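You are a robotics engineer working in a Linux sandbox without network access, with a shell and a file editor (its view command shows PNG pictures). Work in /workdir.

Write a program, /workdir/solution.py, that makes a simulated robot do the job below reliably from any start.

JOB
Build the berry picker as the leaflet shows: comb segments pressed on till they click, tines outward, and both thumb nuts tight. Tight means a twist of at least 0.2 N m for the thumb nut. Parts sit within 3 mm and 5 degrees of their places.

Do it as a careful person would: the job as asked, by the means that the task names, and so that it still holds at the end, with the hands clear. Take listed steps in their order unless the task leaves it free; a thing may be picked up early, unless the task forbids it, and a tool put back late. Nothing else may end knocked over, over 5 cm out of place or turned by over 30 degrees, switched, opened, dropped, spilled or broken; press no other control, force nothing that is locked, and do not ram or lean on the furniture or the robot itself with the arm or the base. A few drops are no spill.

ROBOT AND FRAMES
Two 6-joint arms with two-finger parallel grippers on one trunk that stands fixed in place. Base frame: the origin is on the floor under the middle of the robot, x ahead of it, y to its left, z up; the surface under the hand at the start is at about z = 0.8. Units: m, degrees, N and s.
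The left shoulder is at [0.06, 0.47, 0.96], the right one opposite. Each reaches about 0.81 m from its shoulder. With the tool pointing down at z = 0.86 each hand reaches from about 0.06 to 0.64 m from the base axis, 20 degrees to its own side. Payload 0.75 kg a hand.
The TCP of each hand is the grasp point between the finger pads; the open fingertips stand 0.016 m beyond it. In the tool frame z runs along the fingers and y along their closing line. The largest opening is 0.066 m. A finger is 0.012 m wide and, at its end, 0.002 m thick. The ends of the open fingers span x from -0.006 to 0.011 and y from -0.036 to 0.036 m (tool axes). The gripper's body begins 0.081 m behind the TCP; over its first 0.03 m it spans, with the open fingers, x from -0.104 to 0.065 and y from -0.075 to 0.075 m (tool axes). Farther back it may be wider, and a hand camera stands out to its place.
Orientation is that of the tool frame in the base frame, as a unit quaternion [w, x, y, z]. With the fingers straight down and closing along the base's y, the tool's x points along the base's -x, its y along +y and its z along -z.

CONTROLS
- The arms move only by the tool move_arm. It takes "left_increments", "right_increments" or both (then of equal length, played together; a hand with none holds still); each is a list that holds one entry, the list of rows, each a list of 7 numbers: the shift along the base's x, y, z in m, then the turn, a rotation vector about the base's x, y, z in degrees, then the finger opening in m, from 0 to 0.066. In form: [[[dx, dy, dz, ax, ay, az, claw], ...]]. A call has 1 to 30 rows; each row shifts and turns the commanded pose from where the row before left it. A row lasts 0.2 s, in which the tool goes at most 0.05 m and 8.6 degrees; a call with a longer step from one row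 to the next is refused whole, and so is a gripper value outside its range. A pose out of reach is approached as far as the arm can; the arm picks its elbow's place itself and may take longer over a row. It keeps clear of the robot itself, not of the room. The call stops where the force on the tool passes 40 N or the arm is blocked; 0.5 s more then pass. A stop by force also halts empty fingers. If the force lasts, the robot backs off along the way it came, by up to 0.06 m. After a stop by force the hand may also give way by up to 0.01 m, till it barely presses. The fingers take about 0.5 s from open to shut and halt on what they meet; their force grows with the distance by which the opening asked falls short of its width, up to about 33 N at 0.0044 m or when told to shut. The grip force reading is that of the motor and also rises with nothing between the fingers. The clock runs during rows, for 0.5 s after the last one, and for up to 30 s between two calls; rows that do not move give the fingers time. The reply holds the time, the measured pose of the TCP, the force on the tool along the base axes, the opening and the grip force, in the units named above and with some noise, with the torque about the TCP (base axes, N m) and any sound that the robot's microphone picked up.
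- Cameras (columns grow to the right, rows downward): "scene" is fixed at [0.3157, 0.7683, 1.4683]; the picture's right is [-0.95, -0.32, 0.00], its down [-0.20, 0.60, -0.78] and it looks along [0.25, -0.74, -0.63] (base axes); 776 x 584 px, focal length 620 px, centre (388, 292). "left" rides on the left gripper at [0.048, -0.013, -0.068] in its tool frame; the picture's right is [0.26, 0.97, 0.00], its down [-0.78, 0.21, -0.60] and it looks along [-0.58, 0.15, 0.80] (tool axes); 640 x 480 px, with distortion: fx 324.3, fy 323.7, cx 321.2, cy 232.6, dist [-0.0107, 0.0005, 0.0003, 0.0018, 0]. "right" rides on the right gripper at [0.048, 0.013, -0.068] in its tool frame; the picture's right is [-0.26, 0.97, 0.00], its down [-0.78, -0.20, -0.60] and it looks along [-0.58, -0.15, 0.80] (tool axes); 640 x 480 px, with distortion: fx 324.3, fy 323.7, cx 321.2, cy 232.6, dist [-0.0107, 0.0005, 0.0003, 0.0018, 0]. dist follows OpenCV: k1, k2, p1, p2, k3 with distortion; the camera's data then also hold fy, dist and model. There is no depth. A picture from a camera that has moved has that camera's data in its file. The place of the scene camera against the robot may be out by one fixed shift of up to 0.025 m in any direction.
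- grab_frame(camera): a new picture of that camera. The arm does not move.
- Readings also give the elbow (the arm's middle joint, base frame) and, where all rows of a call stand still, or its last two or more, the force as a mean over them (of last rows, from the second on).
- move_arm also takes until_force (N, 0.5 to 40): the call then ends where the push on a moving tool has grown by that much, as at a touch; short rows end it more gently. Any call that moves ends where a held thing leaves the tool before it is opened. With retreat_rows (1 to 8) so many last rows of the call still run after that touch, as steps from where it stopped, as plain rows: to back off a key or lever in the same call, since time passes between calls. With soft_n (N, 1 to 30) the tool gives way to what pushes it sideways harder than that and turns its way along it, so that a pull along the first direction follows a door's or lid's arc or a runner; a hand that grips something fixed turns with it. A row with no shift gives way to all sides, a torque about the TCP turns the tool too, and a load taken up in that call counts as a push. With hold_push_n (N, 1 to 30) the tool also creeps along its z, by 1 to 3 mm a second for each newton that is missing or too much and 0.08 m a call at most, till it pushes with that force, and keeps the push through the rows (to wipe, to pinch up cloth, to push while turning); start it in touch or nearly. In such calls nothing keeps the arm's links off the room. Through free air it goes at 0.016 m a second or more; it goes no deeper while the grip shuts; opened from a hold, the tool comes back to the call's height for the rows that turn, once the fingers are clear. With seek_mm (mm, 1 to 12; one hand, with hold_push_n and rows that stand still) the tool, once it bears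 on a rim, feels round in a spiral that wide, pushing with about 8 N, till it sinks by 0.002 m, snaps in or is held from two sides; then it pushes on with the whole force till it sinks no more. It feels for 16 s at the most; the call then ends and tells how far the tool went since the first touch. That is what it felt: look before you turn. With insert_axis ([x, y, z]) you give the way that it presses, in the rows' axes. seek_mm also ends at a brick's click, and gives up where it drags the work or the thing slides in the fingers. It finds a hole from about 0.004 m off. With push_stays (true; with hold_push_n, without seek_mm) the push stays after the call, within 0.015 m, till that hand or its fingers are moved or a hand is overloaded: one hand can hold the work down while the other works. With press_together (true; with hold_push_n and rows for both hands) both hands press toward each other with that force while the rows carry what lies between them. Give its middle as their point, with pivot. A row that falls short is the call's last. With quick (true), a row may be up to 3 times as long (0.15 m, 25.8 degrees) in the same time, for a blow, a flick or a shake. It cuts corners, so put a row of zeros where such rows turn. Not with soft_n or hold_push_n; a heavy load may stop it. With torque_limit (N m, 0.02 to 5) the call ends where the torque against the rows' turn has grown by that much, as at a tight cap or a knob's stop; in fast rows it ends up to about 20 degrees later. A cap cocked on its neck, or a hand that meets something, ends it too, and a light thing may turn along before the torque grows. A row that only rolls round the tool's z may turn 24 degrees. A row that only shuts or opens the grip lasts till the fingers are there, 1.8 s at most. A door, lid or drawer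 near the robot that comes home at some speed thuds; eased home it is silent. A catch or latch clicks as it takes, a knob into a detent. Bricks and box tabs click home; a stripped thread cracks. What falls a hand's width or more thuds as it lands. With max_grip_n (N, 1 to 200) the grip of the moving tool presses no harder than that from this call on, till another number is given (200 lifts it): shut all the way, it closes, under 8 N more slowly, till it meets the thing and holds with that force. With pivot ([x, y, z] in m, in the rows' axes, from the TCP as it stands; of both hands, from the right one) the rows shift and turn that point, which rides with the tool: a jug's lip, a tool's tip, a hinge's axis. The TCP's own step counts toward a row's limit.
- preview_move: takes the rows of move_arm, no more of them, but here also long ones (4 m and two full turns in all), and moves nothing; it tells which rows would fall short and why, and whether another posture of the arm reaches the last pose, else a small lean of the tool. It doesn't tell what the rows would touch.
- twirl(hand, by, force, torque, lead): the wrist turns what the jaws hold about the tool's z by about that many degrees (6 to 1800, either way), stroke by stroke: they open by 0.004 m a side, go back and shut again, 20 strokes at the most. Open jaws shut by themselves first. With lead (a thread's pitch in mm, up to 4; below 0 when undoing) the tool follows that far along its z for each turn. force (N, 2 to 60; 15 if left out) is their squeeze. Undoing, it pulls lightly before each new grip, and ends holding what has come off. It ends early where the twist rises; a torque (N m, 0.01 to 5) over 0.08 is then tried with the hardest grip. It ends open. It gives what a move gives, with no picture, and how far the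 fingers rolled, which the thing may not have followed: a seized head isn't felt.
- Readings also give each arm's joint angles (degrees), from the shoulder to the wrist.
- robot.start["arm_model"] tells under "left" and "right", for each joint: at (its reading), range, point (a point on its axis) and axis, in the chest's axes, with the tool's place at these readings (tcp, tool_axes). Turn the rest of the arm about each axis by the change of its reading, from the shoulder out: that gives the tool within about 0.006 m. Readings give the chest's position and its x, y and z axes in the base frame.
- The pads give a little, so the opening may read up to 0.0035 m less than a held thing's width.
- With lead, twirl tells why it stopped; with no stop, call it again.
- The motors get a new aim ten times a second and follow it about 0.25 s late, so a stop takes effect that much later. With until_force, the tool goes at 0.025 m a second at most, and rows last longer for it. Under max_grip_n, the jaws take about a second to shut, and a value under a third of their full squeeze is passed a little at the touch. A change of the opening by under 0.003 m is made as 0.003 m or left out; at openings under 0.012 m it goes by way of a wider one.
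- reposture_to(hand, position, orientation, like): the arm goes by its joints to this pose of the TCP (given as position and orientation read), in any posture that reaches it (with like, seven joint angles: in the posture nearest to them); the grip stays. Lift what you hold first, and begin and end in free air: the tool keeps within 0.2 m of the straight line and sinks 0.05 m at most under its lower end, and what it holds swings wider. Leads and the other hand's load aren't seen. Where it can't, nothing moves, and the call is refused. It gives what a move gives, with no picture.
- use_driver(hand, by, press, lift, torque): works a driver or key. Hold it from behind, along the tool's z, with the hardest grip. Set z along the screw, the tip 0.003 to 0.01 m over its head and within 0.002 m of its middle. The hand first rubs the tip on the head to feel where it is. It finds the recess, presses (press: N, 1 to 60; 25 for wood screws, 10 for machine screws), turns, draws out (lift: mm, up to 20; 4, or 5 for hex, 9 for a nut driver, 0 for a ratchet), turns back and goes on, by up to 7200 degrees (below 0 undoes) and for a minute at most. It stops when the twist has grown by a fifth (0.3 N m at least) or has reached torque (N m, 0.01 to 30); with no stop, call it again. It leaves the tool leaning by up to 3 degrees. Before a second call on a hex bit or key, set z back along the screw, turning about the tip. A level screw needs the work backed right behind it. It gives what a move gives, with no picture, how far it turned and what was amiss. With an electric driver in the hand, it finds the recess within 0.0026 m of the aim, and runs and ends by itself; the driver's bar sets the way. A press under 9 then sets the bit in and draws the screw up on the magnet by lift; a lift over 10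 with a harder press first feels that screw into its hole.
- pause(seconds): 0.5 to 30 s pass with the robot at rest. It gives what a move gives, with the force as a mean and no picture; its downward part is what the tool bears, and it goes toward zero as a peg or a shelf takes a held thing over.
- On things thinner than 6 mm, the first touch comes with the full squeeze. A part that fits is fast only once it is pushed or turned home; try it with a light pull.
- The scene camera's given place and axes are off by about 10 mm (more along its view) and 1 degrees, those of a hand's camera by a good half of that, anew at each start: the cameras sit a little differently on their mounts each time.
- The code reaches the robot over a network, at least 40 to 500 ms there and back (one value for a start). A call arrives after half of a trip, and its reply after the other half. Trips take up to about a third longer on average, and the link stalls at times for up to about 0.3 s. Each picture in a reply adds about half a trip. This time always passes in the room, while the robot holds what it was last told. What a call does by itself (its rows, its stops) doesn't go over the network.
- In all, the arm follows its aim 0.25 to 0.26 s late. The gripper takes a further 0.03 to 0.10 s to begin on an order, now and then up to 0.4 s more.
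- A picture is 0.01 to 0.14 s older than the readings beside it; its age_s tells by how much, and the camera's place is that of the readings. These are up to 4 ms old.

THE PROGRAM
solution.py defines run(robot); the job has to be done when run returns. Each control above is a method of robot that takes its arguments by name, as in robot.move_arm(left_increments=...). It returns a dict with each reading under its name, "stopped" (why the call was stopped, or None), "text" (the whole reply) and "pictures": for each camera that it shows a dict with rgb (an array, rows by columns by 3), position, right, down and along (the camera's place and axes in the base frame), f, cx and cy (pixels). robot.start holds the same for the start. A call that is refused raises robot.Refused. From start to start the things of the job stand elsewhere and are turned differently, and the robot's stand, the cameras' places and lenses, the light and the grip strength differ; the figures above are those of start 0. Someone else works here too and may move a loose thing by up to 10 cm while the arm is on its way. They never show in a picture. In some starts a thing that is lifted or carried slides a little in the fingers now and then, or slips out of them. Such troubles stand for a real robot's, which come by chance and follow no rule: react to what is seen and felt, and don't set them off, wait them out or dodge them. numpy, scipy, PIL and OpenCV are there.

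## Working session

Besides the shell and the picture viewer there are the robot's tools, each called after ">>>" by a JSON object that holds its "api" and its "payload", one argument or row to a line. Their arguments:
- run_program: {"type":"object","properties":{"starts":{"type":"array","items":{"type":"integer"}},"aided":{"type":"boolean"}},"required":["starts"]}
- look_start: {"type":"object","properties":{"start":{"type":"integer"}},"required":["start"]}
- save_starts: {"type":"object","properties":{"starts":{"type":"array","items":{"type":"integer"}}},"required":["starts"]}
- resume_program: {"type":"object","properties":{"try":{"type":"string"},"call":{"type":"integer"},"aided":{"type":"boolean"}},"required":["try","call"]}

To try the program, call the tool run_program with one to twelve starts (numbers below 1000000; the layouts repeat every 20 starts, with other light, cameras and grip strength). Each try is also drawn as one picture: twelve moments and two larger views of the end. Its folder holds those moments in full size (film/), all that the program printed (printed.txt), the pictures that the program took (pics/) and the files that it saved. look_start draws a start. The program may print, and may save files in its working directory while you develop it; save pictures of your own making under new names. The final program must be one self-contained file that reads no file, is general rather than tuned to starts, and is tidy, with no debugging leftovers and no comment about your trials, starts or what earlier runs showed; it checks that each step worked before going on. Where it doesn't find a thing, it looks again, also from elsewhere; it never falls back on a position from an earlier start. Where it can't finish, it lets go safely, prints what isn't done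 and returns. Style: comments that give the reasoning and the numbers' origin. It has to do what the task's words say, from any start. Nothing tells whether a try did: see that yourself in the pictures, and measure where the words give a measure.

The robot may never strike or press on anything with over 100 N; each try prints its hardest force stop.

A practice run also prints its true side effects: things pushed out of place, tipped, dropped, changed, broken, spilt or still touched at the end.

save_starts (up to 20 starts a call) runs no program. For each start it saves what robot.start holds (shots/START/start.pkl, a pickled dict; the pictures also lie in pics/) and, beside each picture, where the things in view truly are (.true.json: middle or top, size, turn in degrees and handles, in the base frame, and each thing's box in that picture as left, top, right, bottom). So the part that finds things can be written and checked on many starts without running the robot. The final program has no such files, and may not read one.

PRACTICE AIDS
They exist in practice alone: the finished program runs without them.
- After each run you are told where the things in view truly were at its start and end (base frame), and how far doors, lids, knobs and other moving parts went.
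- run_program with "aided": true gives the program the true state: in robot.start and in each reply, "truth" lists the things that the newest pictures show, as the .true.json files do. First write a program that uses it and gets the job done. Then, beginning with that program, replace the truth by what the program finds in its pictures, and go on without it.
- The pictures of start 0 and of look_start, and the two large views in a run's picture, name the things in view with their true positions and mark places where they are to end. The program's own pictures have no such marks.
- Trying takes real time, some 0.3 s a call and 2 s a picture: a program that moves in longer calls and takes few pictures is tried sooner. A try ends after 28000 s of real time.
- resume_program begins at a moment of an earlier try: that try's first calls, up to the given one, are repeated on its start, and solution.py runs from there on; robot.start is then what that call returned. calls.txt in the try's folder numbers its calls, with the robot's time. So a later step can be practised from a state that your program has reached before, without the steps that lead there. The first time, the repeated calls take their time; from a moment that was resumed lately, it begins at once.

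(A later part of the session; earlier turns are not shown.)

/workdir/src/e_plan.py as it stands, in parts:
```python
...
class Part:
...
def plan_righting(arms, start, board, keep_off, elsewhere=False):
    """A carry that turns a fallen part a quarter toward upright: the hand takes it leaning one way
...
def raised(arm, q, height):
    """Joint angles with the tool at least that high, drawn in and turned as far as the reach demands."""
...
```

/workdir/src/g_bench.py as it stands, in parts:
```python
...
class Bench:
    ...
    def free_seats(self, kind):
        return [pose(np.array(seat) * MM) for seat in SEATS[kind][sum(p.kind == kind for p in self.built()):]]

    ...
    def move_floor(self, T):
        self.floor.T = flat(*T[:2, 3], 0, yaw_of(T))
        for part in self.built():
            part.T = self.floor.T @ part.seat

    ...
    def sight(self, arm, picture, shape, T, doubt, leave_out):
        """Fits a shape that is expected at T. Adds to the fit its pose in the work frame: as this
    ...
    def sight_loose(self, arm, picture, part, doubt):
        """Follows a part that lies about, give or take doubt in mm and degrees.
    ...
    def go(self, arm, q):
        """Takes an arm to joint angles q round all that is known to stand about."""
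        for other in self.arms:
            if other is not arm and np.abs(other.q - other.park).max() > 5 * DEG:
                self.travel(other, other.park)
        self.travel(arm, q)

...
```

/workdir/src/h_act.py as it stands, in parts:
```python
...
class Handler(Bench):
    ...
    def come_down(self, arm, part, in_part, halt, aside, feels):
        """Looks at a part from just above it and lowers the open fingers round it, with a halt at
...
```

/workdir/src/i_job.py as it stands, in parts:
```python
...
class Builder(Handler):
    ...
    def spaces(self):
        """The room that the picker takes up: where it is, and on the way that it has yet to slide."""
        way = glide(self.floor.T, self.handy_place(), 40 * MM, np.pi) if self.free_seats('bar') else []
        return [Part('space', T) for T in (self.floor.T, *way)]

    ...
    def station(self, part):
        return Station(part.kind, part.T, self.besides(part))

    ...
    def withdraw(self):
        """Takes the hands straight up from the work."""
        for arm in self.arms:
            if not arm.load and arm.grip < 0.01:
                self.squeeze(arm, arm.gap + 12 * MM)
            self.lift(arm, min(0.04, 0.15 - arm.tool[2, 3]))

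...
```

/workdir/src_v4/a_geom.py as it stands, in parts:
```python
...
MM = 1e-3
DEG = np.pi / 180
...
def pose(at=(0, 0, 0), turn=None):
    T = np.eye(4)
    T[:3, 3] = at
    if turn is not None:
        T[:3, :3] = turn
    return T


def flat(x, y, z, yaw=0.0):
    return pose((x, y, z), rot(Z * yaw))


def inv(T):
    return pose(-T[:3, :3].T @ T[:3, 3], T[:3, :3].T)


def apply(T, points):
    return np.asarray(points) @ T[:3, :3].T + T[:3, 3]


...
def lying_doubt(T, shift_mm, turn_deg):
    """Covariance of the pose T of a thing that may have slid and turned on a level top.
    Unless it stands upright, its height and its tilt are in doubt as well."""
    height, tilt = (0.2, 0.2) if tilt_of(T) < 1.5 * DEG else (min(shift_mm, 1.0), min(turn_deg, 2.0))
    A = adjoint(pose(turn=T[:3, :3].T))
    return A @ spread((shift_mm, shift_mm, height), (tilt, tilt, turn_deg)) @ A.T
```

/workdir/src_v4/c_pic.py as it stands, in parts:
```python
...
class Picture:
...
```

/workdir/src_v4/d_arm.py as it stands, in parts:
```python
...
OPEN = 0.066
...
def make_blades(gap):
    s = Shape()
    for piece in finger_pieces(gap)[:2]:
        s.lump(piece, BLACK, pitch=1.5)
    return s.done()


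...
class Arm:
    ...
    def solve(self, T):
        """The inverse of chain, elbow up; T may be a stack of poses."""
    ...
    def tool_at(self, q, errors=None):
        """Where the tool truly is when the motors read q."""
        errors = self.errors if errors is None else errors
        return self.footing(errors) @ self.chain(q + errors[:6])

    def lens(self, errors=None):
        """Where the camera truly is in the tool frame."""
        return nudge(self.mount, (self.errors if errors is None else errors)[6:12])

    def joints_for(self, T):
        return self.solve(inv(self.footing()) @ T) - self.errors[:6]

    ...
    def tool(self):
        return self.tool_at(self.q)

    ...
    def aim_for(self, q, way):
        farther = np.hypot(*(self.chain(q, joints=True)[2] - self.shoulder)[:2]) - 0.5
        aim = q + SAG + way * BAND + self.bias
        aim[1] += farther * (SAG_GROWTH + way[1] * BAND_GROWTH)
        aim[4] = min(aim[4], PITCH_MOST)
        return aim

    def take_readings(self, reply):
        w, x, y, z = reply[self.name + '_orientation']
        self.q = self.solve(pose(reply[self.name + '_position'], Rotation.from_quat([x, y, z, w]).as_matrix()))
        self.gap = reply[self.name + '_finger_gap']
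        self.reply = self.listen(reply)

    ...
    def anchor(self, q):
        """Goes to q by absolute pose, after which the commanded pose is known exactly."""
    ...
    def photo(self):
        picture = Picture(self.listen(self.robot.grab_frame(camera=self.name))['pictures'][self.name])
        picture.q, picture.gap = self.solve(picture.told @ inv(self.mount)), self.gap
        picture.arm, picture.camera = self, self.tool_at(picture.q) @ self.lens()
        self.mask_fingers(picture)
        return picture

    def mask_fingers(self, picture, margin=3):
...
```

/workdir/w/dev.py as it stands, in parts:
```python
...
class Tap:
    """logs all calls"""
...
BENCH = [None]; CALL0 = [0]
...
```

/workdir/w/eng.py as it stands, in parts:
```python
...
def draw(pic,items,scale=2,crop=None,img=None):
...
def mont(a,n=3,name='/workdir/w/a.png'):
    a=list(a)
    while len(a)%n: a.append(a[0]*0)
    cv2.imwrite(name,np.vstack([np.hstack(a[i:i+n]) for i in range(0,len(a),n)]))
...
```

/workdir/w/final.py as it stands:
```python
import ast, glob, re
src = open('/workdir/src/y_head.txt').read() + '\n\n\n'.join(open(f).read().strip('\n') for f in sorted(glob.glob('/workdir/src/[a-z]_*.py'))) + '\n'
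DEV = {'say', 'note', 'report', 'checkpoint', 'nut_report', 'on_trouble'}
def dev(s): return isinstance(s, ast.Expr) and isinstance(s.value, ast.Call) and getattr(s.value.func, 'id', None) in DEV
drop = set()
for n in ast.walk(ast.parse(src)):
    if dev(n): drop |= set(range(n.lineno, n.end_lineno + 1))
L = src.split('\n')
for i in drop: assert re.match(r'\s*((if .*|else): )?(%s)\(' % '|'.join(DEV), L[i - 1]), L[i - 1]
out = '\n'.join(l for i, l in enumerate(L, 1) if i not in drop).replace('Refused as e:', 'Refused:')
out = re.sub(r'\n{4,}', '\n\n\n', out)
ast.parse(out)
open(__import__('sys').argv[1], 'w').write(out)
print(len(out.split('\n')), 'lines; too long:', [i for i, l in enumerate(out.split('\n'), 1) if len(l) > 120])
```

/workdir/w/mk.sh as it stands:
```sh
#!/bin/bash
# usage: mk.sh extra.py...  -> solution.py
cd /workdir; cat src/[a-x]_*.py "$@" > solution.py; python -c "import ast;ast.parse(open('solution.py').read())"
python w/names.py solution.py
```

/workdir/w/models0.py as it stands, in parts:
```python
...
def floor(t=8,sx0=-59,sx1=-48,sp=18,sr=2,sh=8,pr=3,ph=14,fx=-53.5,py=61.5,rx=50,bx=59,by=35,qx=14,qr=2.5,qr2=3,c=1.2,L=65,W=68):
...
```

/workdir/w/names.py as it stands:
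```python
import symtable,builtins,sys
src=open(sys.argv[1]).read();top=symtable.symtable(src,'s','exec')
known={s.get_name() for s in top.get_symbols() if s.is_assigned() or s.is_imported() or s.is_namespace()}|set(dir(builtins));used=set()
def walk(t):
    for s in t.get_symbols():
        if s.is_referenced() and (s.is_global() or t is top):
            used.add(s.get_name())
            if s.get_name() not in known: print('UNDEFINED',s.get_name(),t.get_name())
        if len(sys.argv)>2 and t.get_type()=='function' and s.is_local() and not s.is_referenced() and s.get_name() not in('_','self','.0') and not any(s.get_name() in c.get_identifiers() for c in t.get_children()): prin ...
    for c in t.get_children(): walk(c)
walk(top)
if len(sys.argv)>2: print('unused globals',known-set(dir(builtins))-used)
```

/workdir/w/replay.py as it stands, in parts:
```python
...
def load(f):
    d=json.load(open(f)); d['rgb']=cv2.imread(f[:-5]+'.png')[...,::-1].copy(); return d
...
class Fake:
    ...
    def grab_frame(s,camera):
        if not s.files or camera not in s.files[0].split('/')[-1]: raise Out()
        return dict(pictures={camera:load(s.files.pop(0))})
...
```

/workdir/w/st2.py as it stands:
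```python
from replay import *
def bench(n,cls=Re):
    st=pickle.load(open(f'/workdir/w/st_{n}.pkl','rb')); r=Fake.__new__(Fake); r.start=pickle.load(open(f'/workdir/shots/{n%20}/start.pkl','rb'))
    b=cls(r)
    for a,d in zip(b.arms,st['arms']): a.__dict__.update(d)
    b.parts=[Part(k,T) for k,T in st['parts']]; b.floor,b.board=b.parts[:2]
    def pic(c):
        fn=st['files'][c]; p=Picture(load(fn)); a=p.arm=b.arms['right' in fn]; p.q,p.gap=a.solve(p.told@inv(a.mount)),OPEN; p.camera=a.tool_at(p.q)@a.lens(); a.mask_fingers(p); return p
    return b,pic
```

```bash
cd /workdir && python w/final.py solution.py; cut -c1-200 runs/048_start3013/log.txt; ls runs/048_start3013/pics | grep png | tr '\n' ' '
```

```text
2675 lines; too long: []
11:45:34
OLD WAY 45
  [pic 0 call 4]
   fit side 0.94 n67/67 [-0.6 -0.3 -0.3 -0.1 -0.1 -0. ]
  [pic 1 call 6]
   fit side 0.89 n102/102 [-1.1 -0.   0.2  0.2 -0.1  0.1]
   hover [ 0.66  1.87 -0.37 -0.15  0.17 -0.16] [2.7, 1.8, 4.3] [-0.13  0.11 -0.26 -0.29 -0.1   0.37]
   at part [ 0.04  0.28  0.31 -0.12  0.19 -0.06] [1.1, 0.2, 4.8] [ 0.12 -0.02 -0.03 -0.08 -0.26  0.23]
  [pic 2 call 10]
NEW WAY
TIDY
carry side left 8.5 lean 45 [0.01 0.22 0.01] [0.   0.22 0.07]
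  [pic 3 call 14]
   fit side 0.95 n69/69 [ 1.1 -0.3 -0.4 -0.1  0.1 -0. ]
  [pic 4 call 16]
   fit side 0.85 n86/86 [-1.9 -0.1 -0.1 -0.3 -0.1  0.3]
   hover [ 0.26  0.55 -0.26 -0.24  0.22  0.12] [2.0, 1.2, 4.0] [ 0.04 -0.11  0.03 -0.11 -0.32  0.04]
   at part [ 0.07  0.33 -0.35  0.12 -0.22  0.01] [2.0, 1.0, 3.3] [-0.19  0.11 -0.09  0.03  0.33 -0.18]
   gap 0.0616 0.062
  [pic 5 call 22]
   fit held side 0.23 n103/103 [ 0.3 -0.6  0.   0.1  0.1 -0. ]
  [pic 6 call 24]
   fit held side 0.58 n102/102 [ 0.  -0.7  0.   0.2  0.1 -0. ]
   fit      SLID 0.76 n111/111 [ 2.8 -0.6  0.1  0.3  0.1 -0.1]
   put down [-1.58  0.07 -0.08 -0.24 -0.4   0.01]
TIDY
carry side left 8.4 lean 45 [0.   0.22 0.07] [0.   0.23 0.  ]
  [pic 7 call 32]
   fit side 0.62 n116/116 [ 0.1  0.6  0.4  0.1 -0.   0.1]
  [pic 8 call 34]
   fit side 0.58 n160/160 [-0.2 -0.1  0.1 -0.1  0.3 -0.1]
   hover [ 0.54 -1.13 -0.79  0.18 -0.02 -0.35] [0.4, -2.3, 4.8] [ 0.19  0.01 -0.05 -0.02 -0.01  0.47]
   at part [-0.79 -0.12 -0.02 -0.19  0.34 -0.07] [0.4, -1.9, 3.8] [-0.2  -0.04 -0.32  0.68  0.05 -0.76]
   gap 0.0119 0.013000000000000001
  [pic 9 call 40]
   fit held side 0.58 n102/102 [ 0.7  0.1 -0.7 -0.  -0.2  0. ]
  [pic 10 call 42]
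   fit held side 0.60 n104/104 [ 0.8  0.1 -0.7 -0.  -0.2  0. ]
   put down [-1.48 -0.4  -0.48 -0.3  -0.2   0.08]
RIGHTED
389_left.png 391_left.png 395_left.png 396_scene.png 399_left.png 401_left.png 407_left.png 409_left.png 418_left.png 420_left.png 426_left.png 428_left.png 
```

```bash
cd /workdir/w && python - <<'EOF'
from st2 import *
b,pic=bench(3013); a=b.arms[0]; T0=pickle.load(open('side3013.pkl','rb')); p=Part('side',T0); b.parts=b.parts[:3]+[p]
def P(fn,gap=OPEN):
    p=Picture(load(fn)); p.arm=a; p.q,p.gap=a.solve(p.told@inv(a.mount)),gap; p.camera=a.tool_at(p.q)@a.lens(); a.mask_fingers(p); return p
ims=[]
for n in (389,391,395):
    x=P(f'../runs/048_start3013/pics/{n}_left.json'); f=b.sight(a,x,p.shape,T0,lying_doubt(T0,2,2),[p])
    print(n,f.score,x.told[:3,3]/MM,'mid',apply(f.seen,p.shape.middle)/MM,'in tool',apply(a.lens()@f.T,p.shape.middle)/MM, (a.lens()@f.T)[:3,2]/DEG)
    x.free[:]=True; ims.append(draw(x,[(p.shape,f.T),(make_blades(OPEN),inv(a.lens()))],scale=1.2))
for c in (345,382,466,550,587,364,448,485,569):
    x=pic(c); f=b.sight(a,x,p.shape,T0,lying_doubt(T0,2,2),[p])
    print(c,round(f.score,2),x.told[:3,3]/MM,'mid',apply(f.seen,p.shape.middle)/MM,'in tool',apply(a.lens()@f.T,p.shape.middle)/MM,(a.lens()@f.T)[:3,2]/DEG)
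s=cv2.imread('../runs/048_start3013/pics/396_scene.png')[30:330,100:500]
mont([ims[2],cv2.resize(s,ims[2].shape[1::-1],interpolation=cv2.INTER_CUBIC)],2)
EOF
```

```text
389 0.9438769102368283 [374.7 352.2 907.5] mid [-24.24 211.53   6.51] in tool [43.21 -0.38 51.82] [ -0.32 -57.29  -0.22]
391 0.8764231058543246 [375.8 353.2 872.2] mid [-24.57 212.59   6.49] in tool [19.04  0.19 27.23] [  1.25 -57.28   0.87]
395 0.45248083790761423 [374.6 354.2 852.8] mid [-24.29 212.02   6.25] in tool [ 4.17  0.4  14.11] [ -0.21 -57.3   -0.15]
345 0.87 [376.3 353.6 871.8] mid [-24.44 212.44   6.5 ] in tool [17.98  0.31 27.02] [  1.35 -57.27   1.28]
382 0.84 [376.8 353.9 872. ] mid [-24.24 212.29   6.52] in tool [17.8   0.09 27.07] [  1.5  -57.26   1.43]
466 0.9 [377.4 352.3 871.8] mid [-24.39 212.25   6.53] in tool [19.47 -0.44 26.19] [  1.25 -57.27   1.27]
550 0.89 [378.1 354.  871. ] mid [-24.4  212.08   6.52] in tool [17.49 -1.68 26.62] [  1.44 -57.26   1.26]
587 0.88 [377.2 353.5 871.6] mid [-23.98 212.22   6.52] in tool [17.99  0.15 26.6 ] [  1.35 -57.26   1.48]
364 0.78 [422.4 303.1 933.8] mid [-23.64 211.17   6.54] in tool [-13.02   0.13  25.98] [-1.57 57.26  1.34]
448 0.78 [422.5 303.7 934. ] mid [-23.59 211.17   6.55] in tool [-12.63  -0.34  26.74] [-1.86 57.24  1.61]
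485 0.8 [423.2 303.8 934.2] mid [-23.64 211.19   6.56] in tool [-12.66   0.71  26.65] [-1.51 57.26  1.53]
569 0.78 [422.3 303.7 934.1] mid [-23.55 211.02   6.56] in tool [-12.56   0.18  26.57] [-1.44 57.26  1.32]
```

View /workdir/w/a.png

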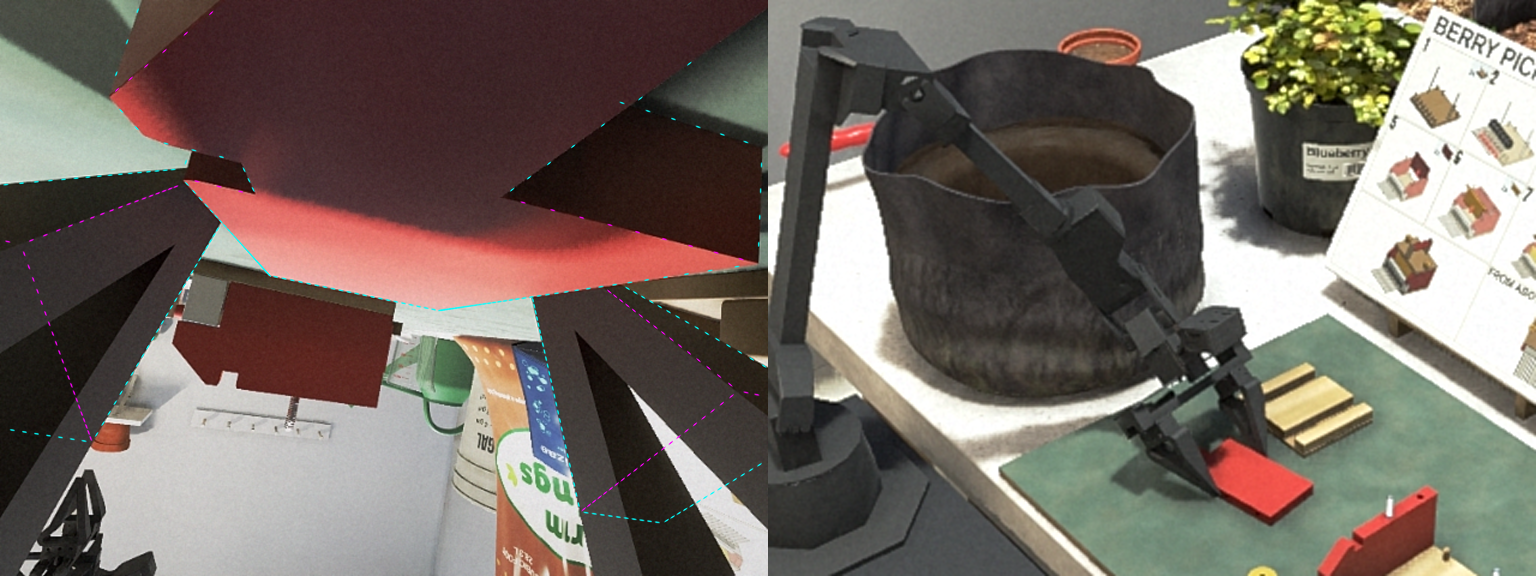

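```bash
cd /workdir && cat > w/r20.py <<'EOF'


@quiet
def run(robot):
    robot = Tap(robot); n = int(os.getcwd().split('start')[-1]); print(time.strftime('%H:%M:%S')); print(robot.start['text'])
    st = pickle.load(open(f'/workdir/w/st_{n}.pkl', 'rb'))
    b = BENCH[0] = Builder.__new__(Builder); b.robot = robot; b.arms = []; b.chance = np.random.default_rng(0)
    for d in st['arms']:
        a = Arm.__new__(Arm); a.__dict__.update(d); a.robot = robot; a.q = a.aim = a.park; a.reply = dict(time_s=0); b.arms.append(a)
    b.parts = [Part(k, T) for k, T in st['parts'] if k not in ('comb', 'bar', 'side')]; b.floor, b.board = b.parts[:2]; b.F = pose((.425, .055, .815))
    for kind, count in (('comb', 6), ('bar', 1), ('side', 1)):
        for seat in b.free_seats(kind)[:count]:
            p = Part(kind, seat); p.seat, p.fast = seat, True; b.parts.append(p)
    b.move_floor(flat(-.015, -.038, 0, 2 * DEG)); b.floor_seen = b.floor.T
    a = b.arms[0]; a.take_readings(robot.pause(seconds=0.5))
    p = Part('side', pickle.load(open('/workdir/w/side3013.pkl', 'rb'))); b.parts.append(p)
    print('part in tool', apply(inv(a.tool) @ p.T, p.shape.middle) / MM); a.photo(); robot.grab_frame(camera='scene')
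    a.anchor(a.aim_for(a.q, np.zeros(6))); b.withdraw()
    for halt in (8, 15, 8, 15, 8, 15):
        if halt == 8:
            c = plan_righting(b.arms, b.station(p), b.board.T, b.spaces()); tool = c.start @ c.grasp.T; ip = inv(p.T) @ tool
        print('HALT', halt, c.grasp.lean); a.grip = OPEN
        b.go(a, a.park); b.go(a, raised(a, a.joints_for(tool), tool[2, 3] + 55 * MM)); b.sight_loose(a, a.photo(), p, 4.0)
        for k in range(3):
            t = b.come_down(a, p, ip, halt * MM, 0, False)
            if a.tool[2, 3] - t[2, 3] < 4 * MM: break
        b.withdraw(); a.shunned = [a.q]
EOF
w/mk.sh w/dev.py w/r20.py
```

```text
(no output)
```

>>> {"api": "resume_program", "payload": {
  "try": "047_start3013",
  "call": 348,
  "aided": true
}}

```text
start 3013: the program ran to its end; ended at 773 s after 26 calls; force stops 0; side effects: none; picture: runs/049_start3013/film.png
truly, at the start (base frame, m): clamp bar middle [0.419, -0.245, 0.829], turned 93.0 degrees; picker side middle [0.505, 0.335, 0.852], turned -90.0 degrees; picker side middle [0.505, 0.275, 0.852], turned -90.0 degrees; picker back middle [0.555, -0.195, 0.852], turned -90.0 degrees; berry gate middle [0.505, -0.195, 0.847], turned -90.0 degrees; handle plate middle [0.335, -0.225, 0.84], turned -90.0 degrees; comb segment middle [0.303, 0.401, 0.824], turned -3.0 degrees; comb segment middle [0.485, 0.149, 0.824], turned 85.0 degrees; comb segment middle [0.39, 0.316, 0.824], turned -159.0 degrees; comb segment middle [0.287, 0.266, 0.824], turned -104.0 degrees; comb segment middle [0.34, 0.198, 0.824], turned -73.0 degrees; comb segment middle [0.267, 0.109, 0.824], turned 22.0 degrees; thumb nut middle [0.324, 0.136, 0.823], turned 174.0 degrees; thumb nut middle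 [0.284, -0.081, 0.823], turned -110.0 degrees; picker floor middle [0.425, 0.055, 0.862], turned -90.0 degrees; picker work board middle [0.445, 0.055, 0.807], turned -90.0 degrees
truly, at the end (base frame, m): clamp bar middle [0.356, 0.015, 0.839], turned 92.0 degrees; picker side middle [0.401, 0.266, 0.821], turned 94.0 degrees; picker side middle [0.407, 0.078, 0.856], turned -88.0 degrees; handle plate middle [0.335, -0.225, 0.84], turned -90.0 degrees; comb segment middle [0.319, -0.032, 0.834], turned -88.0 degrees; comb segment middle [0.318, -0.014, 0.834], turned -88.0 degrees; comb segment middle [0.316, 0.04, 0.834], turned -88.0 degrees; comb segment middle [0.317, 0.022, 0.834], turned -88.0 degrees; comb segment middle [0.317, 0.004, 0.834], turned -88.0 degrees; comb segment middle [0.315, 0.058, 0.834], turned -88.0 degrees; thumb nut middle [0.324, 0.136, 0.823], turned 174.0 degrees; thumb nut middle [0.284, -0.081, 0.823], turned -110.0 degrees; side wall block middle [0.514, 0.306, 0.824], turned 0.0 degrees; picker work board middle [0.445, 0.055, 0.807], turned -90.0 degrees; picker floor middle [0.41, 0.016, 0.862], turned -88.0 degrees; open grow bag middle [0.429, 0.636, 0.876], turned -90.0 degrees
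  File "solution.py", line 1684, in sight_loose
    raise Missing(part)
<run_path>.Missing: the side is not where it was
```

```bash
cd /workdir && python w/final.py solution.py; grep -v "pic \|fit side" runs/049_start3013/log.txt | cut -c1-170; ls runs/049_start3013/pics | grep png | head -3
```

```text
2675 lines; too long: []
11:48:44
time_s: 713.4
left_position: [0.4145, 0.2727, 0.8506]
left_orientation: [0.315, 0.539, 0.736, -0.263]
left_wrist_force: [4.7, 0.0, 16.9]
left_moment: [-0.24, 0.67, -0.1]
left_finger_gap: 0.0659
left_gripper_force: 0.1
left_joint angles: [9.3, 17.8, 0.0, 126.7, 78.0, 44.6, -127.0]
left_elbow: [0.2071, 0.4462, 1.227]
right_position: [0.2199, -0.3296, 1.1197]
right_orientation: [-0.001, 0.0, 1.0, 0.0]
right_wrist_force: [-0.6, 0.3, 0.1]
right_moment: [-0.09, 0.02, -0.02]
right_finger_gap: 0.0302
right_gripper_force: 0.0
right_joint angles: [41.2, -26.3, 0.0, 104.0, 0.1, 102.5, 41.2]
right_elbow: [-0.0001, -0.5233, 1.255]
chest position: [-0.0001, -0.0001, 0.9598]
chest axes: [[1.0, 0.0, 0.0002], [0.0, 1.0, 0.0001], [-0.0002, -0.0001, 1.0]]
part in tool [16.92 -5.51 15.11]
HALT 8 45
   hover [ 0.53  1.17 -0.52 -0.37  0.16  0.11] [1.9, 1.0, 4.5] [-0.05 -0.09  0.05  0.07 -0.34 -0.17]
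   at part [-0.04 -0.22  0.21  0.28  0.19  0.21] [2.7, 1.3, 4.0] [ 0.06  0.05 -0.21 -0.59  0.1   0.37]
HALT 15 45
   hover [ 0.49  1.21 -0.25 -0.32  0.01  0.23] [1.5, 0.4, 4.1] [-0.09  0.02  0.02  0.23 -0.23 -0.48]
   at part [ 0.05  0.39 -0.38  0.27  0.22 -0.14] [1.5, 0.6, 3.5] [-0.04  0.03 -0.31 -0.79  0.17  0.87]
HALT 8 -45
Traceback (most recent call last):
  File "solution.py", line 2780, in run
    try: f(robot)
         ~^^^^^^^
  File "solution.py", line 2832, in run
    b.go(a, a.park); b.go(a, raised(a, a.joints_for(tool), tool[2, 3] + 55 * MM)); b.sight_loose(a, a.photo(), p, 4.0)
                                                                                   ~~~~~~~~~~~~~^^^^^^^^^^^^^^^^^^^^^^
  File "solution.py", line 1684, in sight_loose
    raise Missing(part)
<run_path>.Missing: the side is not where it was
395_left.png
396_scene.png
401_left.png
```

```bash
cd /workdir; ls runs | tail -20; ls runs/049_start3013 runs/049_start3013/pics | head -40; wc -l src/*.py solution.py
```

```text
045_start3006
045_start3007
045_start3008
045_start3009
045_start3010
045_start3011
047_start3006
047_start3012
047_start3013
047_start3014
047_start3015
047_start3016
047_start3017
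047_start3018
047_start3019
047_start3020
047_start3021
047_start3026
048_start3013
049_start3013
runs/049_start3013:
calls.txt
film
film.png
log.txt
pics
pics00.pkl
printed.txt
solution.py

runs/049_start3013/pics:
395_left.json
395_left.png
396_scene.json
396_scene.png
401_left.json
401_left.png
403_left.json
403_left.png
410_left.json
410_left.png
413_left.json
413_left.png
420_left.json
420_left.png
    99 src/a_geom.py
   152 src/b_shape.py
   200 src/c_pic.py
   214 src/c_zparts.py
   352 src/d_arm.py
   411 src/e_plan.py
   150 src/f_find.py
   429 src/g_bench.py
   462 src/h_act.py
   229 src/i_job.py
    12 src/z_run.py
  2674 solution.py
  5384 total
```

```bash
cd /workdir; cat src/e_plan.py
```

```text
# ---------------------------------------------------------------------------
# Planning: which hand takes a part how, and which way it goes.
# ---------------------------------------------------------------------------
class Part:
    def __init__(self, kind, T):
        self.kind, self.shape, self.T = kind, SHAPES[kind], T
        self.seat = None        # its pose on the floor, once it is built in
        self.lost = False       # whether it has to be searched for
        self.turns = 0.0        # how far a nut has been screwed on
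        self.fast = False       # whether a comb has clicked, a nut is tight, or the gate hangs true


# Places to pinch, in mm: the closing axis, the width there, a point midway between the pads,
# how far the fingertips reach past that point, and a price for being off the part's middle.
# The tips stay above a comb's tines and above the bar's underside, where the combs will be.
PINCHES = dict(
    comb=[(X, 22, (0, 0, 12.5), 5, 0), (Y, 17, (0, 0, 9), 5, 0.3)],
    bar=[(X, 19.6, (0, y, 25), 4, (y / 40) ** 2) for y in (-40, -20, 0, 20, 40)],
    side=[(Y, 13, (x, 0, z), 10, ((x - 5) / 45) ** 2) for x, z in ((-45, 43), (-12, 51), (0, 51), (28, 51))],
    back=[(X, 12, (0, y, 51), 10, (y / 35) ** 2) for y in (-30, -15, 0, 15, 30)],
    gate=[(X, 7.8, (0, y, 48), 12, (y / 35) ** 2) for y in (-30, -15, 0, 15, 30)],
    lid=[(Y, 22, (x, 0, 41.5), 10, (x / 25) ** 2) for x in (-20, 0, 20)],
    nut=[(X, 26, (0, 0, 10), 6, 0)])
# More of them, for parts that have fallen over.
LOW_PINCHES = dict(
    comb=[(Z, 18, (0, 0, 9), 8, 0)],
    bar=[(X, 19.6, (0, 0, 22), 4, 1), (Z, 9, (0, 0, 23.5), 7, 0)],
    side=[(Z, WALL, (x, 0, 31), 4, ((x - 5) / 20) ** 2) for x in (-10, 3, 25)] + [(Y, 13, (5, 0, 14), 10, 2)],
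    back=[(Z, WALL, (0, y, 31), 4, (y / 20) ** 2) for y in (-18, 0, 18)],
    gate=[(Z, 51.9, (0, y, 26), -1, (y / 20) ** 2) for y in (-20, 0, 20)],
    nut=[(X, 26, (0, 0, 10), 4, 2)])
# A comb whose head lies in a nook is fetched out by its tines; held thus, it cannot be pressed on.
MAKESHIFT = 10
LAST_PINCHES = dict(comb=[(Y, 12, (x, 0, 4), 2, MAKESHIFT - x / 30) for x in (-30, -50, -70)])
ELBOW_LEAST = 29 * DEG      # any straighter, and the elbow no longer follows its aim
TILT_MOST = 50 * DEG        # any more, and the camera or the bracket meets the board
STOPOVER_RISE = 0.03
TRAVEL_HEIGHT = 0.08        # over all that may lie about unseen; the racks' walls end at 68 mm


class Grasp:
    """A way to hold a part: the tool's pose in the part's frame."""

    def __init__(self, axis, width, point, depth, price, lean):
        along = rot(axis * lean * DEG) @ (X if axis[2] else -Z)
        turn = np.c_[np.cross(axis, along), axis, along]
        depth -= 4 * abs(np.sin(lean * DEG))   # the tips' edge is 10 mm long, so its corner dips in a lean
        self.T = pose(np.array(point) * MM + along * depth * MM - turn @ TIP, turn)
        self.point, self.width, self.price, self.lean = np.array(point) * MM, width * MM, price, lean
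        self.opening = min(round(self.width + 14 * MM, 3), OPEN)


@functools.lru_cache(None)
def grasps_of(kind):
    """All grasps in which the hand does not run into the part itself."""
    pinches = PINCHES[kind] + LOW_PINCHES.get(kind, []) + LAST_PINCHES.get(kind, [])
    grasps = [Grasp(side * axis, *figures, lean) for axis, *figures in pinches
              for side in (-1, 1) for lean in (*range(-45, 46, 5), *range(60, 301, 15))]
    return [g for g in grasps if clearance(make_hand(g.opening), g.T, SHAPES[kind], np.eye(4)) > 1 * MM]


def strain(arm, tools, tilt_most=TILT_MOST):
    """How ill a stack of tool poses suits an arm; inf if it cannot take them."""
    q = arm.joints_for(tools)
    tilt = np.arccos(np.clip(-tools[..., 2, 2], -1, 1))
    low = np.array([-100 * DEG, -60 * DEG, ELBOW_LEAST, -100 * DEG, 15 * DEG, -168 * DEG])
    high = np.array([100, 66, 145, 100, 121, 168]) * DEG
    cost = (tilt / (22 * DEG)) ** 2 + (np.maximum(50 * DEG - q[..., 2], 0) / (14 * DEG)) ** 2
    cost = cost + (np.maximum(q[..., 2] - 130 * DEG, 0) / (4 * DEG)) ** 2     # folded, the hand nears the trunk
    for posture in arm.shunned:
        cost = cost + 2.5 * np.exp(-(((q - posture) / (30 * DEG)) ** 2).sum(-1))
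    return np.where(((q > low) & (q < high)).all(-1) & (tilt < tilt_most), cost, np.inf)


def room(shape, T, parts):
    return min([clearance(shape, T, part.shape, part.T) for part in parts] + [20 * MM])


def arm_room(arm, q, gap, parts):
    """The least room round the hand and the forearm at joint angles q."""
    tool, elbow, wrist = arm.chain(q + arm.errors[:6], joints=True)
    footing = arm.footing()
    forearm = apply(footing, np.linspace(elbow, wrist, 8))
    tall = [p.shape.distance(apply(inv(p.T), forearm), 0.1) - 35 * MM for p in parts if p.kind == 'surroundings']
    return min([room(make_hand(gap), footing @ tool, parts), *tall])


class Station:
    """A pose in which a part is picked up or put down, and the poses on its way down to it.
    A seat on the picker comes with a way of its own."""

    def __init__(self, kind, T, parts, way=None):
        self.kind, self.T, self.parts = kind, T, parts
        self.barred = np.array([bool(way) and g.price > MAKESHIFT for g in grasps_of(kind)])
        way = way or [shifted(T, Z * STOPOVER_RISE)]
        self.way = np.array([*way, *glide(way[-1], shifted(T, Z * 10 * MM), 30 * MM)])
        self.known = {}

    def strains(self, arm):
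        """For each grasp and each twin pose of the part."""
        holds = twins(self.kind)[None] @ np.array([g.T for g in grasps_of(self.kind)])[:, None]
        strains = np.max([strain(arm, T @ holds) for T in (self.T, *self.way[:-1:2])], axis=0)
        return np.where(self.barred[:, None], np.inf, strains)

    def best(self, arm, grasp, strains):
        """The least cost of a grasp here, tight places counted in, and the part's twin pose for it."""
        if (arm, grasp) not in self.known:
            best = np.inf, None
            for i in np.argsort(strains):
                if strains[i] >= best[0]:
                    break
                twin = twins(self.kind)[i]
                cost = strains[i] + self.tightness(arm, grasp.opening, twin @ grasp.T)
                if cost < best[0]:
                    best = cost, self.T @ twin
            self.known[arm, grasp] = best
        return self.known[arm, grasp]

    def tightness(self, arm, opening, hold):
        # The fingertips come near the board and the neighbours by design; the rest of the hand
        # is judged on the way down as well, where it wants more room.
        low = arm_room(arm, arm.joints_for(self.T @ hold), opening, self.parts)
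        if low < 0.3 * MM:
            return np.inf
        high = min(arm_room(arm, q, opening, self.parts) for q in arm.joints_for(self.way @ hold))
        return np.inf if high < 2.5 * MM else 0.3 * soft(low, 3 * MM, 0) + 2 * soft(high, 9 * MM, 2 * MM)


class Anywhere:
    """Stands in for a station of which only the way that the part lies is known."""

    def __init__(self, kind, quarters):
        self.kind, self.rests = kind, [rest for rest in rests_of(kind) if rest.quarters == quarters]

    def strains(self, arm):
        ups = np.vstack([(rest.T @ twins(self.kind))[:, 2, :3] for rest in self.rests])
        return np.where(np.array([-g.T[:3, 2] for g in grasps_of(self.kind)]) @ ups.T > np.cos(TILT_MOST), 0, np.inf)

    def best(self, arm, grasp, strains):
        return strains.min(), None


def way_in(kind, T, rider=np.eye(4)):
    """The poses on a part's way to its seat at T, or those of what rides with it."""
    return [T @ flat(x * MM, 0, z * MM, yaw * DEG) @ rider for x, z, yaw in WAYS_IN[kind]]


class Carry:
    """One hand takes a part from one pose to another."""

    def __init__(self, arm, grasp, start, end, cost):
        self.arm, self.grasp, self.start, self.end, self.cost = arm, grasp, start, end, cost
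        self.seat = None        # the end in the floor's frame, if the part is built in there


def plan_carry(arms, start, end, limit=np.inf):
    """The cheapest carry from one station to another, or None."""
    grasps, offers, best = grasps_of(start.kind), [], None
    for arm in arms:
        a, b = start.strains(arm), end.strains(arm)
        hopes = a.min(1) + b.min(1) + [g.price for g in grasps]
        offers += [(hopes[i], arm, grasps[i], a[i], b[i]) for i in np.flatnonzero(hopes < limit)]
    for hope, arm, grasp, a, b in sorted(offers, key=lambda offer: offer[0]):
        if hope >= limit:
            break
        at_end, end_pose = end.best(arm, grasp, b)
        if at_end < limit:
            at_start, start_pose = start.best(arm, grasp, a)
            if at_start + at_end + grasp.price < limit:
                limit = at_start + at_end + grasp.price
                best = Carry(arm, grasp, start_pose, end_pose, limit)
    return best


def varied_grasps(arms, station):
    """For each arm and each lean the cheapest grasp that suits a station, as (cost, arm, grasp)."""
    grasps, found = grasps_of(station.kind), {}
    for arm in arms:
        strains = station.strains(arm)
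        hopes = strains.min(1) + [g.price for g in grasps]
        for i in np.argsort(hopes)[:np.isfinite(hopes).sum()]:
            key = arm, *grasps[i].T[:3, 1:3].round(2).ravel()
            if key not in found and (grasps[i].lean % 10 == 0 or grasps[i].lean % 45 == 0):
                cost = station.best(arm, grasps[i], strains[i])[0] + grasps[i].price
                if cost < np.inf:
                    found[key] = cost, arm, grasps[i]
    return list(found.values())


def free_spots(rest, board, parts):
    """Free poses all over the board for a part that lies in a given way. Each has a price for
    being near other things, or near the front, where the table ends with the board."""
    shape, cell, half = rest.shape, 2 * MM, SHAPES['board'].high[:2]
    free = np.ones((2 * half / cell).astype(int), np.uint8)
    for part in parts:
        if part.kind != 'board':
            for corners in part.shape.corners:
                cells = (apply(inv(board) @ part.T, corners)[:, :2] + half) / cell
                cv2.fillConvexPoly(free, cv2.convexHull(np.round(cells[:, ::-1]).astype(np.int32)), 0)
    distance = cv2.distanceTransform(free, cv2.DIST_L2, 5) * cell
    spots = np.array([flat(x, y, 0, yaw) for yaw in np.arange(0, 2 * np.pi, 20 * DEG)
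                      for x in np.arange(-0.195, 0.15, 0.015) for y in np.arange(-0.3, 0.31, 0.015)])
    footprint = np.array(list(itertools.product(*[np.linspace(low, high, int((high - low) / 0.012) + 2)
                                                  for low, high in zip(shape.low[:2], shape.high[:2])])))
    points = np.swapaxes(spots[:, :2, :2] @ footprint.T, 1, 2) + spots[:, None, :2, 3]
    on_board = (np.abs(points) < half - 4 * MM).all((1, 2))
    cells = ((points[on_board] + half) / cell).astype(int)
    spots, rooms = spots[on_board], distance[cells[..., 0], cells[..., 1]].min(1)
    prices = 1.5 * soft(rooms, 30 * MM, 12 * MM) + 2 * soft(spots[:, 0, 3] + half[0], 110 * MM, 30 * MM)
    return board @ spots[rooms > 12 * MM] @ rest.T, prices[rooms > 12 * MM]


def plan_stopover(arms, start, end, board, keep_off, limit=np.inf, rest=None):
    """A carry to a free spot on the board from which a second carry gets to the end station
    (if there is one). Returns the cost of both and the first carry."""
    spots, extras = free_spots(rest or rests_of(start.kind)[0], board, [*start.parts, *keep_off])
    hopes = extras = extras + 1.5 * np.linalg.norm(spots[:, :3, 3] - start.T[:3, 3], axis=1)
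    for station in (start, end) if end else (start,):
        hopes = hopes + np.min([cost + strain(arm, shifted(spots @ grasp.T, Z * STOPOVER_RISE))
                                for cost, arm, grasp in varied_grasps(arms, station)]
                               + [np.full(len(spots), np.inf)], axis=0)
    best = None
    for tried, i in enumerate(np.argsort(hopes)[:80]):
        if hopes[i] >= limit or (best and tried >= 10):
            break
        stop = Station(start.kind, spots[i], start.parts)
        first = plan_carry(arms, start, stop, limit - extras[i])
        second = first and end and plan_carry(arms, stop, end, limit - extras[i] - first.cost)
        if first and (second or not end):
            limit, best = extras[i] + first.cost + (second.cost if end else 0), first
    return limit, best


def plan_righting(arms, start, board, keep_off, elsewhere=False):
    """A carry that turns a fallen part a quarter toward upright: the hand takes it leaning one way
    and puts it down leaning the other. Failing that, or if it is to be tried elsewhere, a carry to
    where this can be done."""
    quarters = rest_of(start).quarters
    for left in sorted((quarters - 1, quarters), reverse=elsewhere):
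        onward = Anywhere(start.kind, left - 1) if left else None
        limit, best = np.inf, None
        for rest in rests_of(start.kind):
            if rest.quarters == left and (not onward or onward.rests):
                limit, carry = plan_stopover(arms, start, onward, board, keep_off, limit, rest)
                best = carry or best
        if best:
            return best
    return None


def plan_touch(arms, points, parts, pushed=()):
    """How the shut fingertips get at some points from above: an arm, the tool's pose at the first
    point, and the end of the tips' edge that touches. None if they cannot. Parts that are to be
    pushed along are in the way at the first point only."""
    offers = []
    for heading, lean in itertools.product(range(0, 360, 30), range(-45, 46, 15)):
        turn = rot(Z * heading * DEG) @ DOWN @ rot(Y * lean * DEG)
        corner = TIP - X * 5 * MM * np.sign(round(turn[2, 0], 2))
        tools = np.array([pose(point + Z * rise - turn @ corner, turn)
                          for point in points for rise in (0, STOPOVER_RISE)])
        offers += [(strain(arm, tools).max(), arm, tools, corner) for arm in arms]
    for cost, arm, tools, corner in sorted(offers, key=lambda offer: offer[0]):
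        if (cost < np.inf and room(make_hand(0.0), tools[0], pushed) > 2 * MM
                and all(arm_room(arm, q, 0.0, parts) > 2 * MM for q in arm.joints_for(tools))):
            return arm, tools[0], corner
    return None


def pushing_spots(part, ahead, parts):
    """Where the fingertips may set down to push a part ahead, as (price, point just above the
    ground): behind it, or else on top of it, where they often slip."""
    body, across = apply(part.T, part.shape.corners[0]), np.cross(Z, ahead)
    berth = 7 * MM + 0.4 * np.ptp(apply(part.T, part.shape.hull)[:, 2])     # the fingers widen upward
    for aside in (0, -0.15, 0.15, -0.3, 0.3):
        line = body.mean(0) + across * aside * np.ptp(body @ across) - np.outer(np.arange(100) * MM, ahead)
        line[:, 2] = part.shape.heights(part.T, line)
        on_it = line[np.isfinite(line[:, 2])]
        if len(on_it):
            yield 30 + 15 * abs(aside), on_it[0] + Z * 2.5 * MM
            behind = on_it[-1] - ahead * berth
            behind[2] = max(SHAPES['board'].low[2],
                            *[p.shape.heights(p.T, behind[None])[0] for p in parts if p.kind in ('board', 'rack')])
            if behind[2] < on_it[-1, 2] - 1 * MM:
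                yield 15 * abs(aside), behind + Z * 2.5 * MM


def plan_pushing(arms, part, board, parts, chance):
    """How to push a part to where a hand can grip it: the fingertips' way, and how they set down.
    Chance has a part in it, so that a push that has failed is not simply repeated."""
    def remoteness(T):
        return min(np.linalg.norm(apply(arm.footing(), arm.shoulder) - T[:3, 3]) for arm in arms)

    offers = []
    for angle in np.arange(0, 360, 15) * DEG:
        ahead, length = rot(Z * angle) @ X, chance.uniform(0.03, 0.09)
        end = Station(part.kind, shifted(part.T, ahead * length), parts)
        carry = plan_carry(arms, end, end)
        least = min(room(part.shape, shifted(T, Z * 3 * MM), parts) for T in glide(part.T, end.T))
        from_edge = board.shape.high - np.abs(apply(inv(board.T) @ end.T, part.shape.middle))
        risk = soft(least, 1 * MM, -3 * MM) + 2 * (from_edge[:2].min() < 30 * MM)
        risk += not carry and remoteness(end.T) > remoteness(part.T)
        cost = (carry.cost if carry else chance.uniform(20, 60)) + 50 * length + chance.uniform(30, 60) * risk
        # The tips have a gap to close first, and trail their aim: 12 mm in all.
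        way = ahead * (length + 12 * MM)
        offers += [(cost + price, spot, way) for price, spot in pushing_spots(part, ahead, parts)]
    for _, spot, way in sorted(offers, key=lambda offer: offer[0]):
        touch = plan_touch(arms, np.linspace(spot, spot + way, 4), parts, [part])
        if touch:
            return way, touch
    raise Trouble('no finger gets at the %s' % NAMES[part.kind])


NUT_OPENING = 0.042


def plan_strokes(arms, T, parts):
    """How to turn a nut at T: an arm, a grasp, and the first and last angle of a clockwise stroke.

    An upright tool seldom reaches that far, so the hand leans and swings round the rod."""
    angles, best, plan = -np.arange(48) * 15 * DEG, np.inf, None
    for arm, grasp in itertools.product(arms, [g for g in grasps_of('nut') if g.T[0, 1] > 0 and not g.price]):
        tools = np.array([T @ flat(0, 0, 0, angle) @ grasp.T for angle in angles])
        costs, q = strain(arm, tools), arm.joints_for(tools)
        for i in np.flatnonzero(costs[:24] < best):
            costs[[i, i + 24]] += np.interp(arm_room(arm, q[i], NUT_OPENING, parts) / MM, (1.9, 2, 5), (1e3, 3, 0))
        for first, count in itertools.product(range(24), range(3, 13)):
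            span = slice(first, first + count + 1)
            cost = costs[span].max() + 24 / count
            if cost < min(best, 1e3) and np.abs(np.diff(q[span], axis=0)).max() < 40 * DEG:
                best, plan = cost, (arm, grasp, angles[first], angles[first + count])
    return plan


def viewpoint(arm, target, eye, parts, up):
    """Joint angles with the camera at eye and the target in its picture, or None.
    up is how far above the picture's middle, in focal lengths; the fingertips are at about 0.2."""
    lens, ray = arm.lens(), unit(target - eye)
    square = Rotation.align_vectors([ray], [lens[:3, :3] @ unit(np.array([0, -up, 1]))])[0].as_matrix()
    turns = [rot(ray * roll) @ square for roll in np.arange(0, 360, 10) * DEG]
    tools = np.array([pose(eye - turn @ lens[:3, 3], turn) for turn in turns])
    q = arm.joints_for(tools)
    costs = strain(arm, tools, 75 * DEG) + ((q - arm.q) ** 2).sum(1) / 4
    for i in np.argsort(costs)[:np.isfinite(costs).sum()]:
        if arm_room(arm, q[i], OPEN, parts) > 15 * MM:
            return q[i]
    return None


def raised(arm, q, height):
    """Joint angles with the tool at least that high, drawn in and turned as far as the reach demands."""
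    T = arm.tool_at(q)
    if T[2, 3] >= height:
        return q
    T[2, 3] = height
    inward = unit((apply(arm.footing(), arm.shoulder) - T[:3, 3]) * (1, 1, 0))
    while arm.joints_for(T)[2] < min(q[2], 45 * DEG) - 0.1 * DEG:
        T = shifted(T, inward * 4 * MM)
    up = arm.joints_for(T)
    up[4] = min(up[4], PITCH_MOST - 2 * DEG)
    up[5] = np.clip(q[5] + wrap(up[5] - q[5]), 3 * DEG - ROLL_MOST, ROLL_MOST - 3 * DEG)
    return up


def plan_way(arm, goal, parts):
    """Rows of joint angles from where the arm is to the goal: up, across as low as is safe,
    and down. None if there is no such way."""
    gap = round(max(arm.gap, arm.grip), 3)
    riders = [(make_hand(gap), np.eye(4))] + ([(arm.load.shape, arm.hold)] if arm.load else [])
    corners = np.vstack([apply(T, shape.hull) for shape, T in riders])

    def room_at(q):
        tool = arm.tool_at(q)
        return min([arm_room(arm, q, gap, parts)] + [room(shape, tool @ T, parts) for shape, T in riders[1:]])

    ends = [(apply(arm.tool_at(q), corners), room_at(q)) for q in (arm.q, goal)]

    def is_clear(rows):
        for q in [q for a, b in zip(rows, rows[1:]) for q in ((a + b) / 2, b)]:
            points = apply(arm.tool_at(q), corners)
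            aside = [np.linalg.norm((points - there)[:, :2], axis=1).max() for there, _ in ends]
            # Near its ends a way need not have more room than they have.
            wanted = min(12 * MM, *[least - 1 * MM + 0.1 * far for far, (_, least) in zip(aside, ends)]) - slack
            if (min(aside) > 60 * MM and points[:, 2].min() < TRAVEL_HEIGHT) or room_at(q) < wanted:
                return False
        return True

    def straight(a, b):
        return [] if a is b else list(arm.joints_for(glide(arm.tool_at(a), arm.tool_at(b), 30 * MM)))

    def climb(q, height):
        """Straight up if it can; else first back along the fingers, or aslant to some side."""
        T = arm.tool_at(q)
        if T[2, 3] >= height:
            return [q]
        ways = [Z, -T[:3, 2], *[Z + rot(Z * angle * DEG) @ X * 0.4 for angle in range(0, 360, 45)]]
        for via in [q] + [arm.joints_for(shifted(T, way * min(length, height - T[2, 3])))
                          for length in (0.05, 0.12) for way in ways]:
            if via is q or (via[2] >= min(q[2], ELBOW_LEAST) and abs(q[5] + wrap(via[5] - q[5])) < ROLL_MOST):
                rows = [q] + straight(q, via) + straight(via, raised(arm, via, height))
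                if is_clear(rows):
                    return rows
        return None

    for slack, height in itertools.product((0, 3 * MM), (0, *np.arange(0.06, 0.37, 0.025))):
        up = climb(arm.q, height)
        down = up and climb(goal, height)
        if down and is_clear([up[-1]] + joint_line(up[-1], down[-1])):
            # The arm lags a quarter of a second, so it waits at the corners.
            return up[1:] + up[1:][-1:] + joint_line(up[-1], down[-1]) + down[::-1] * (len(down) > 1)
    return None
```

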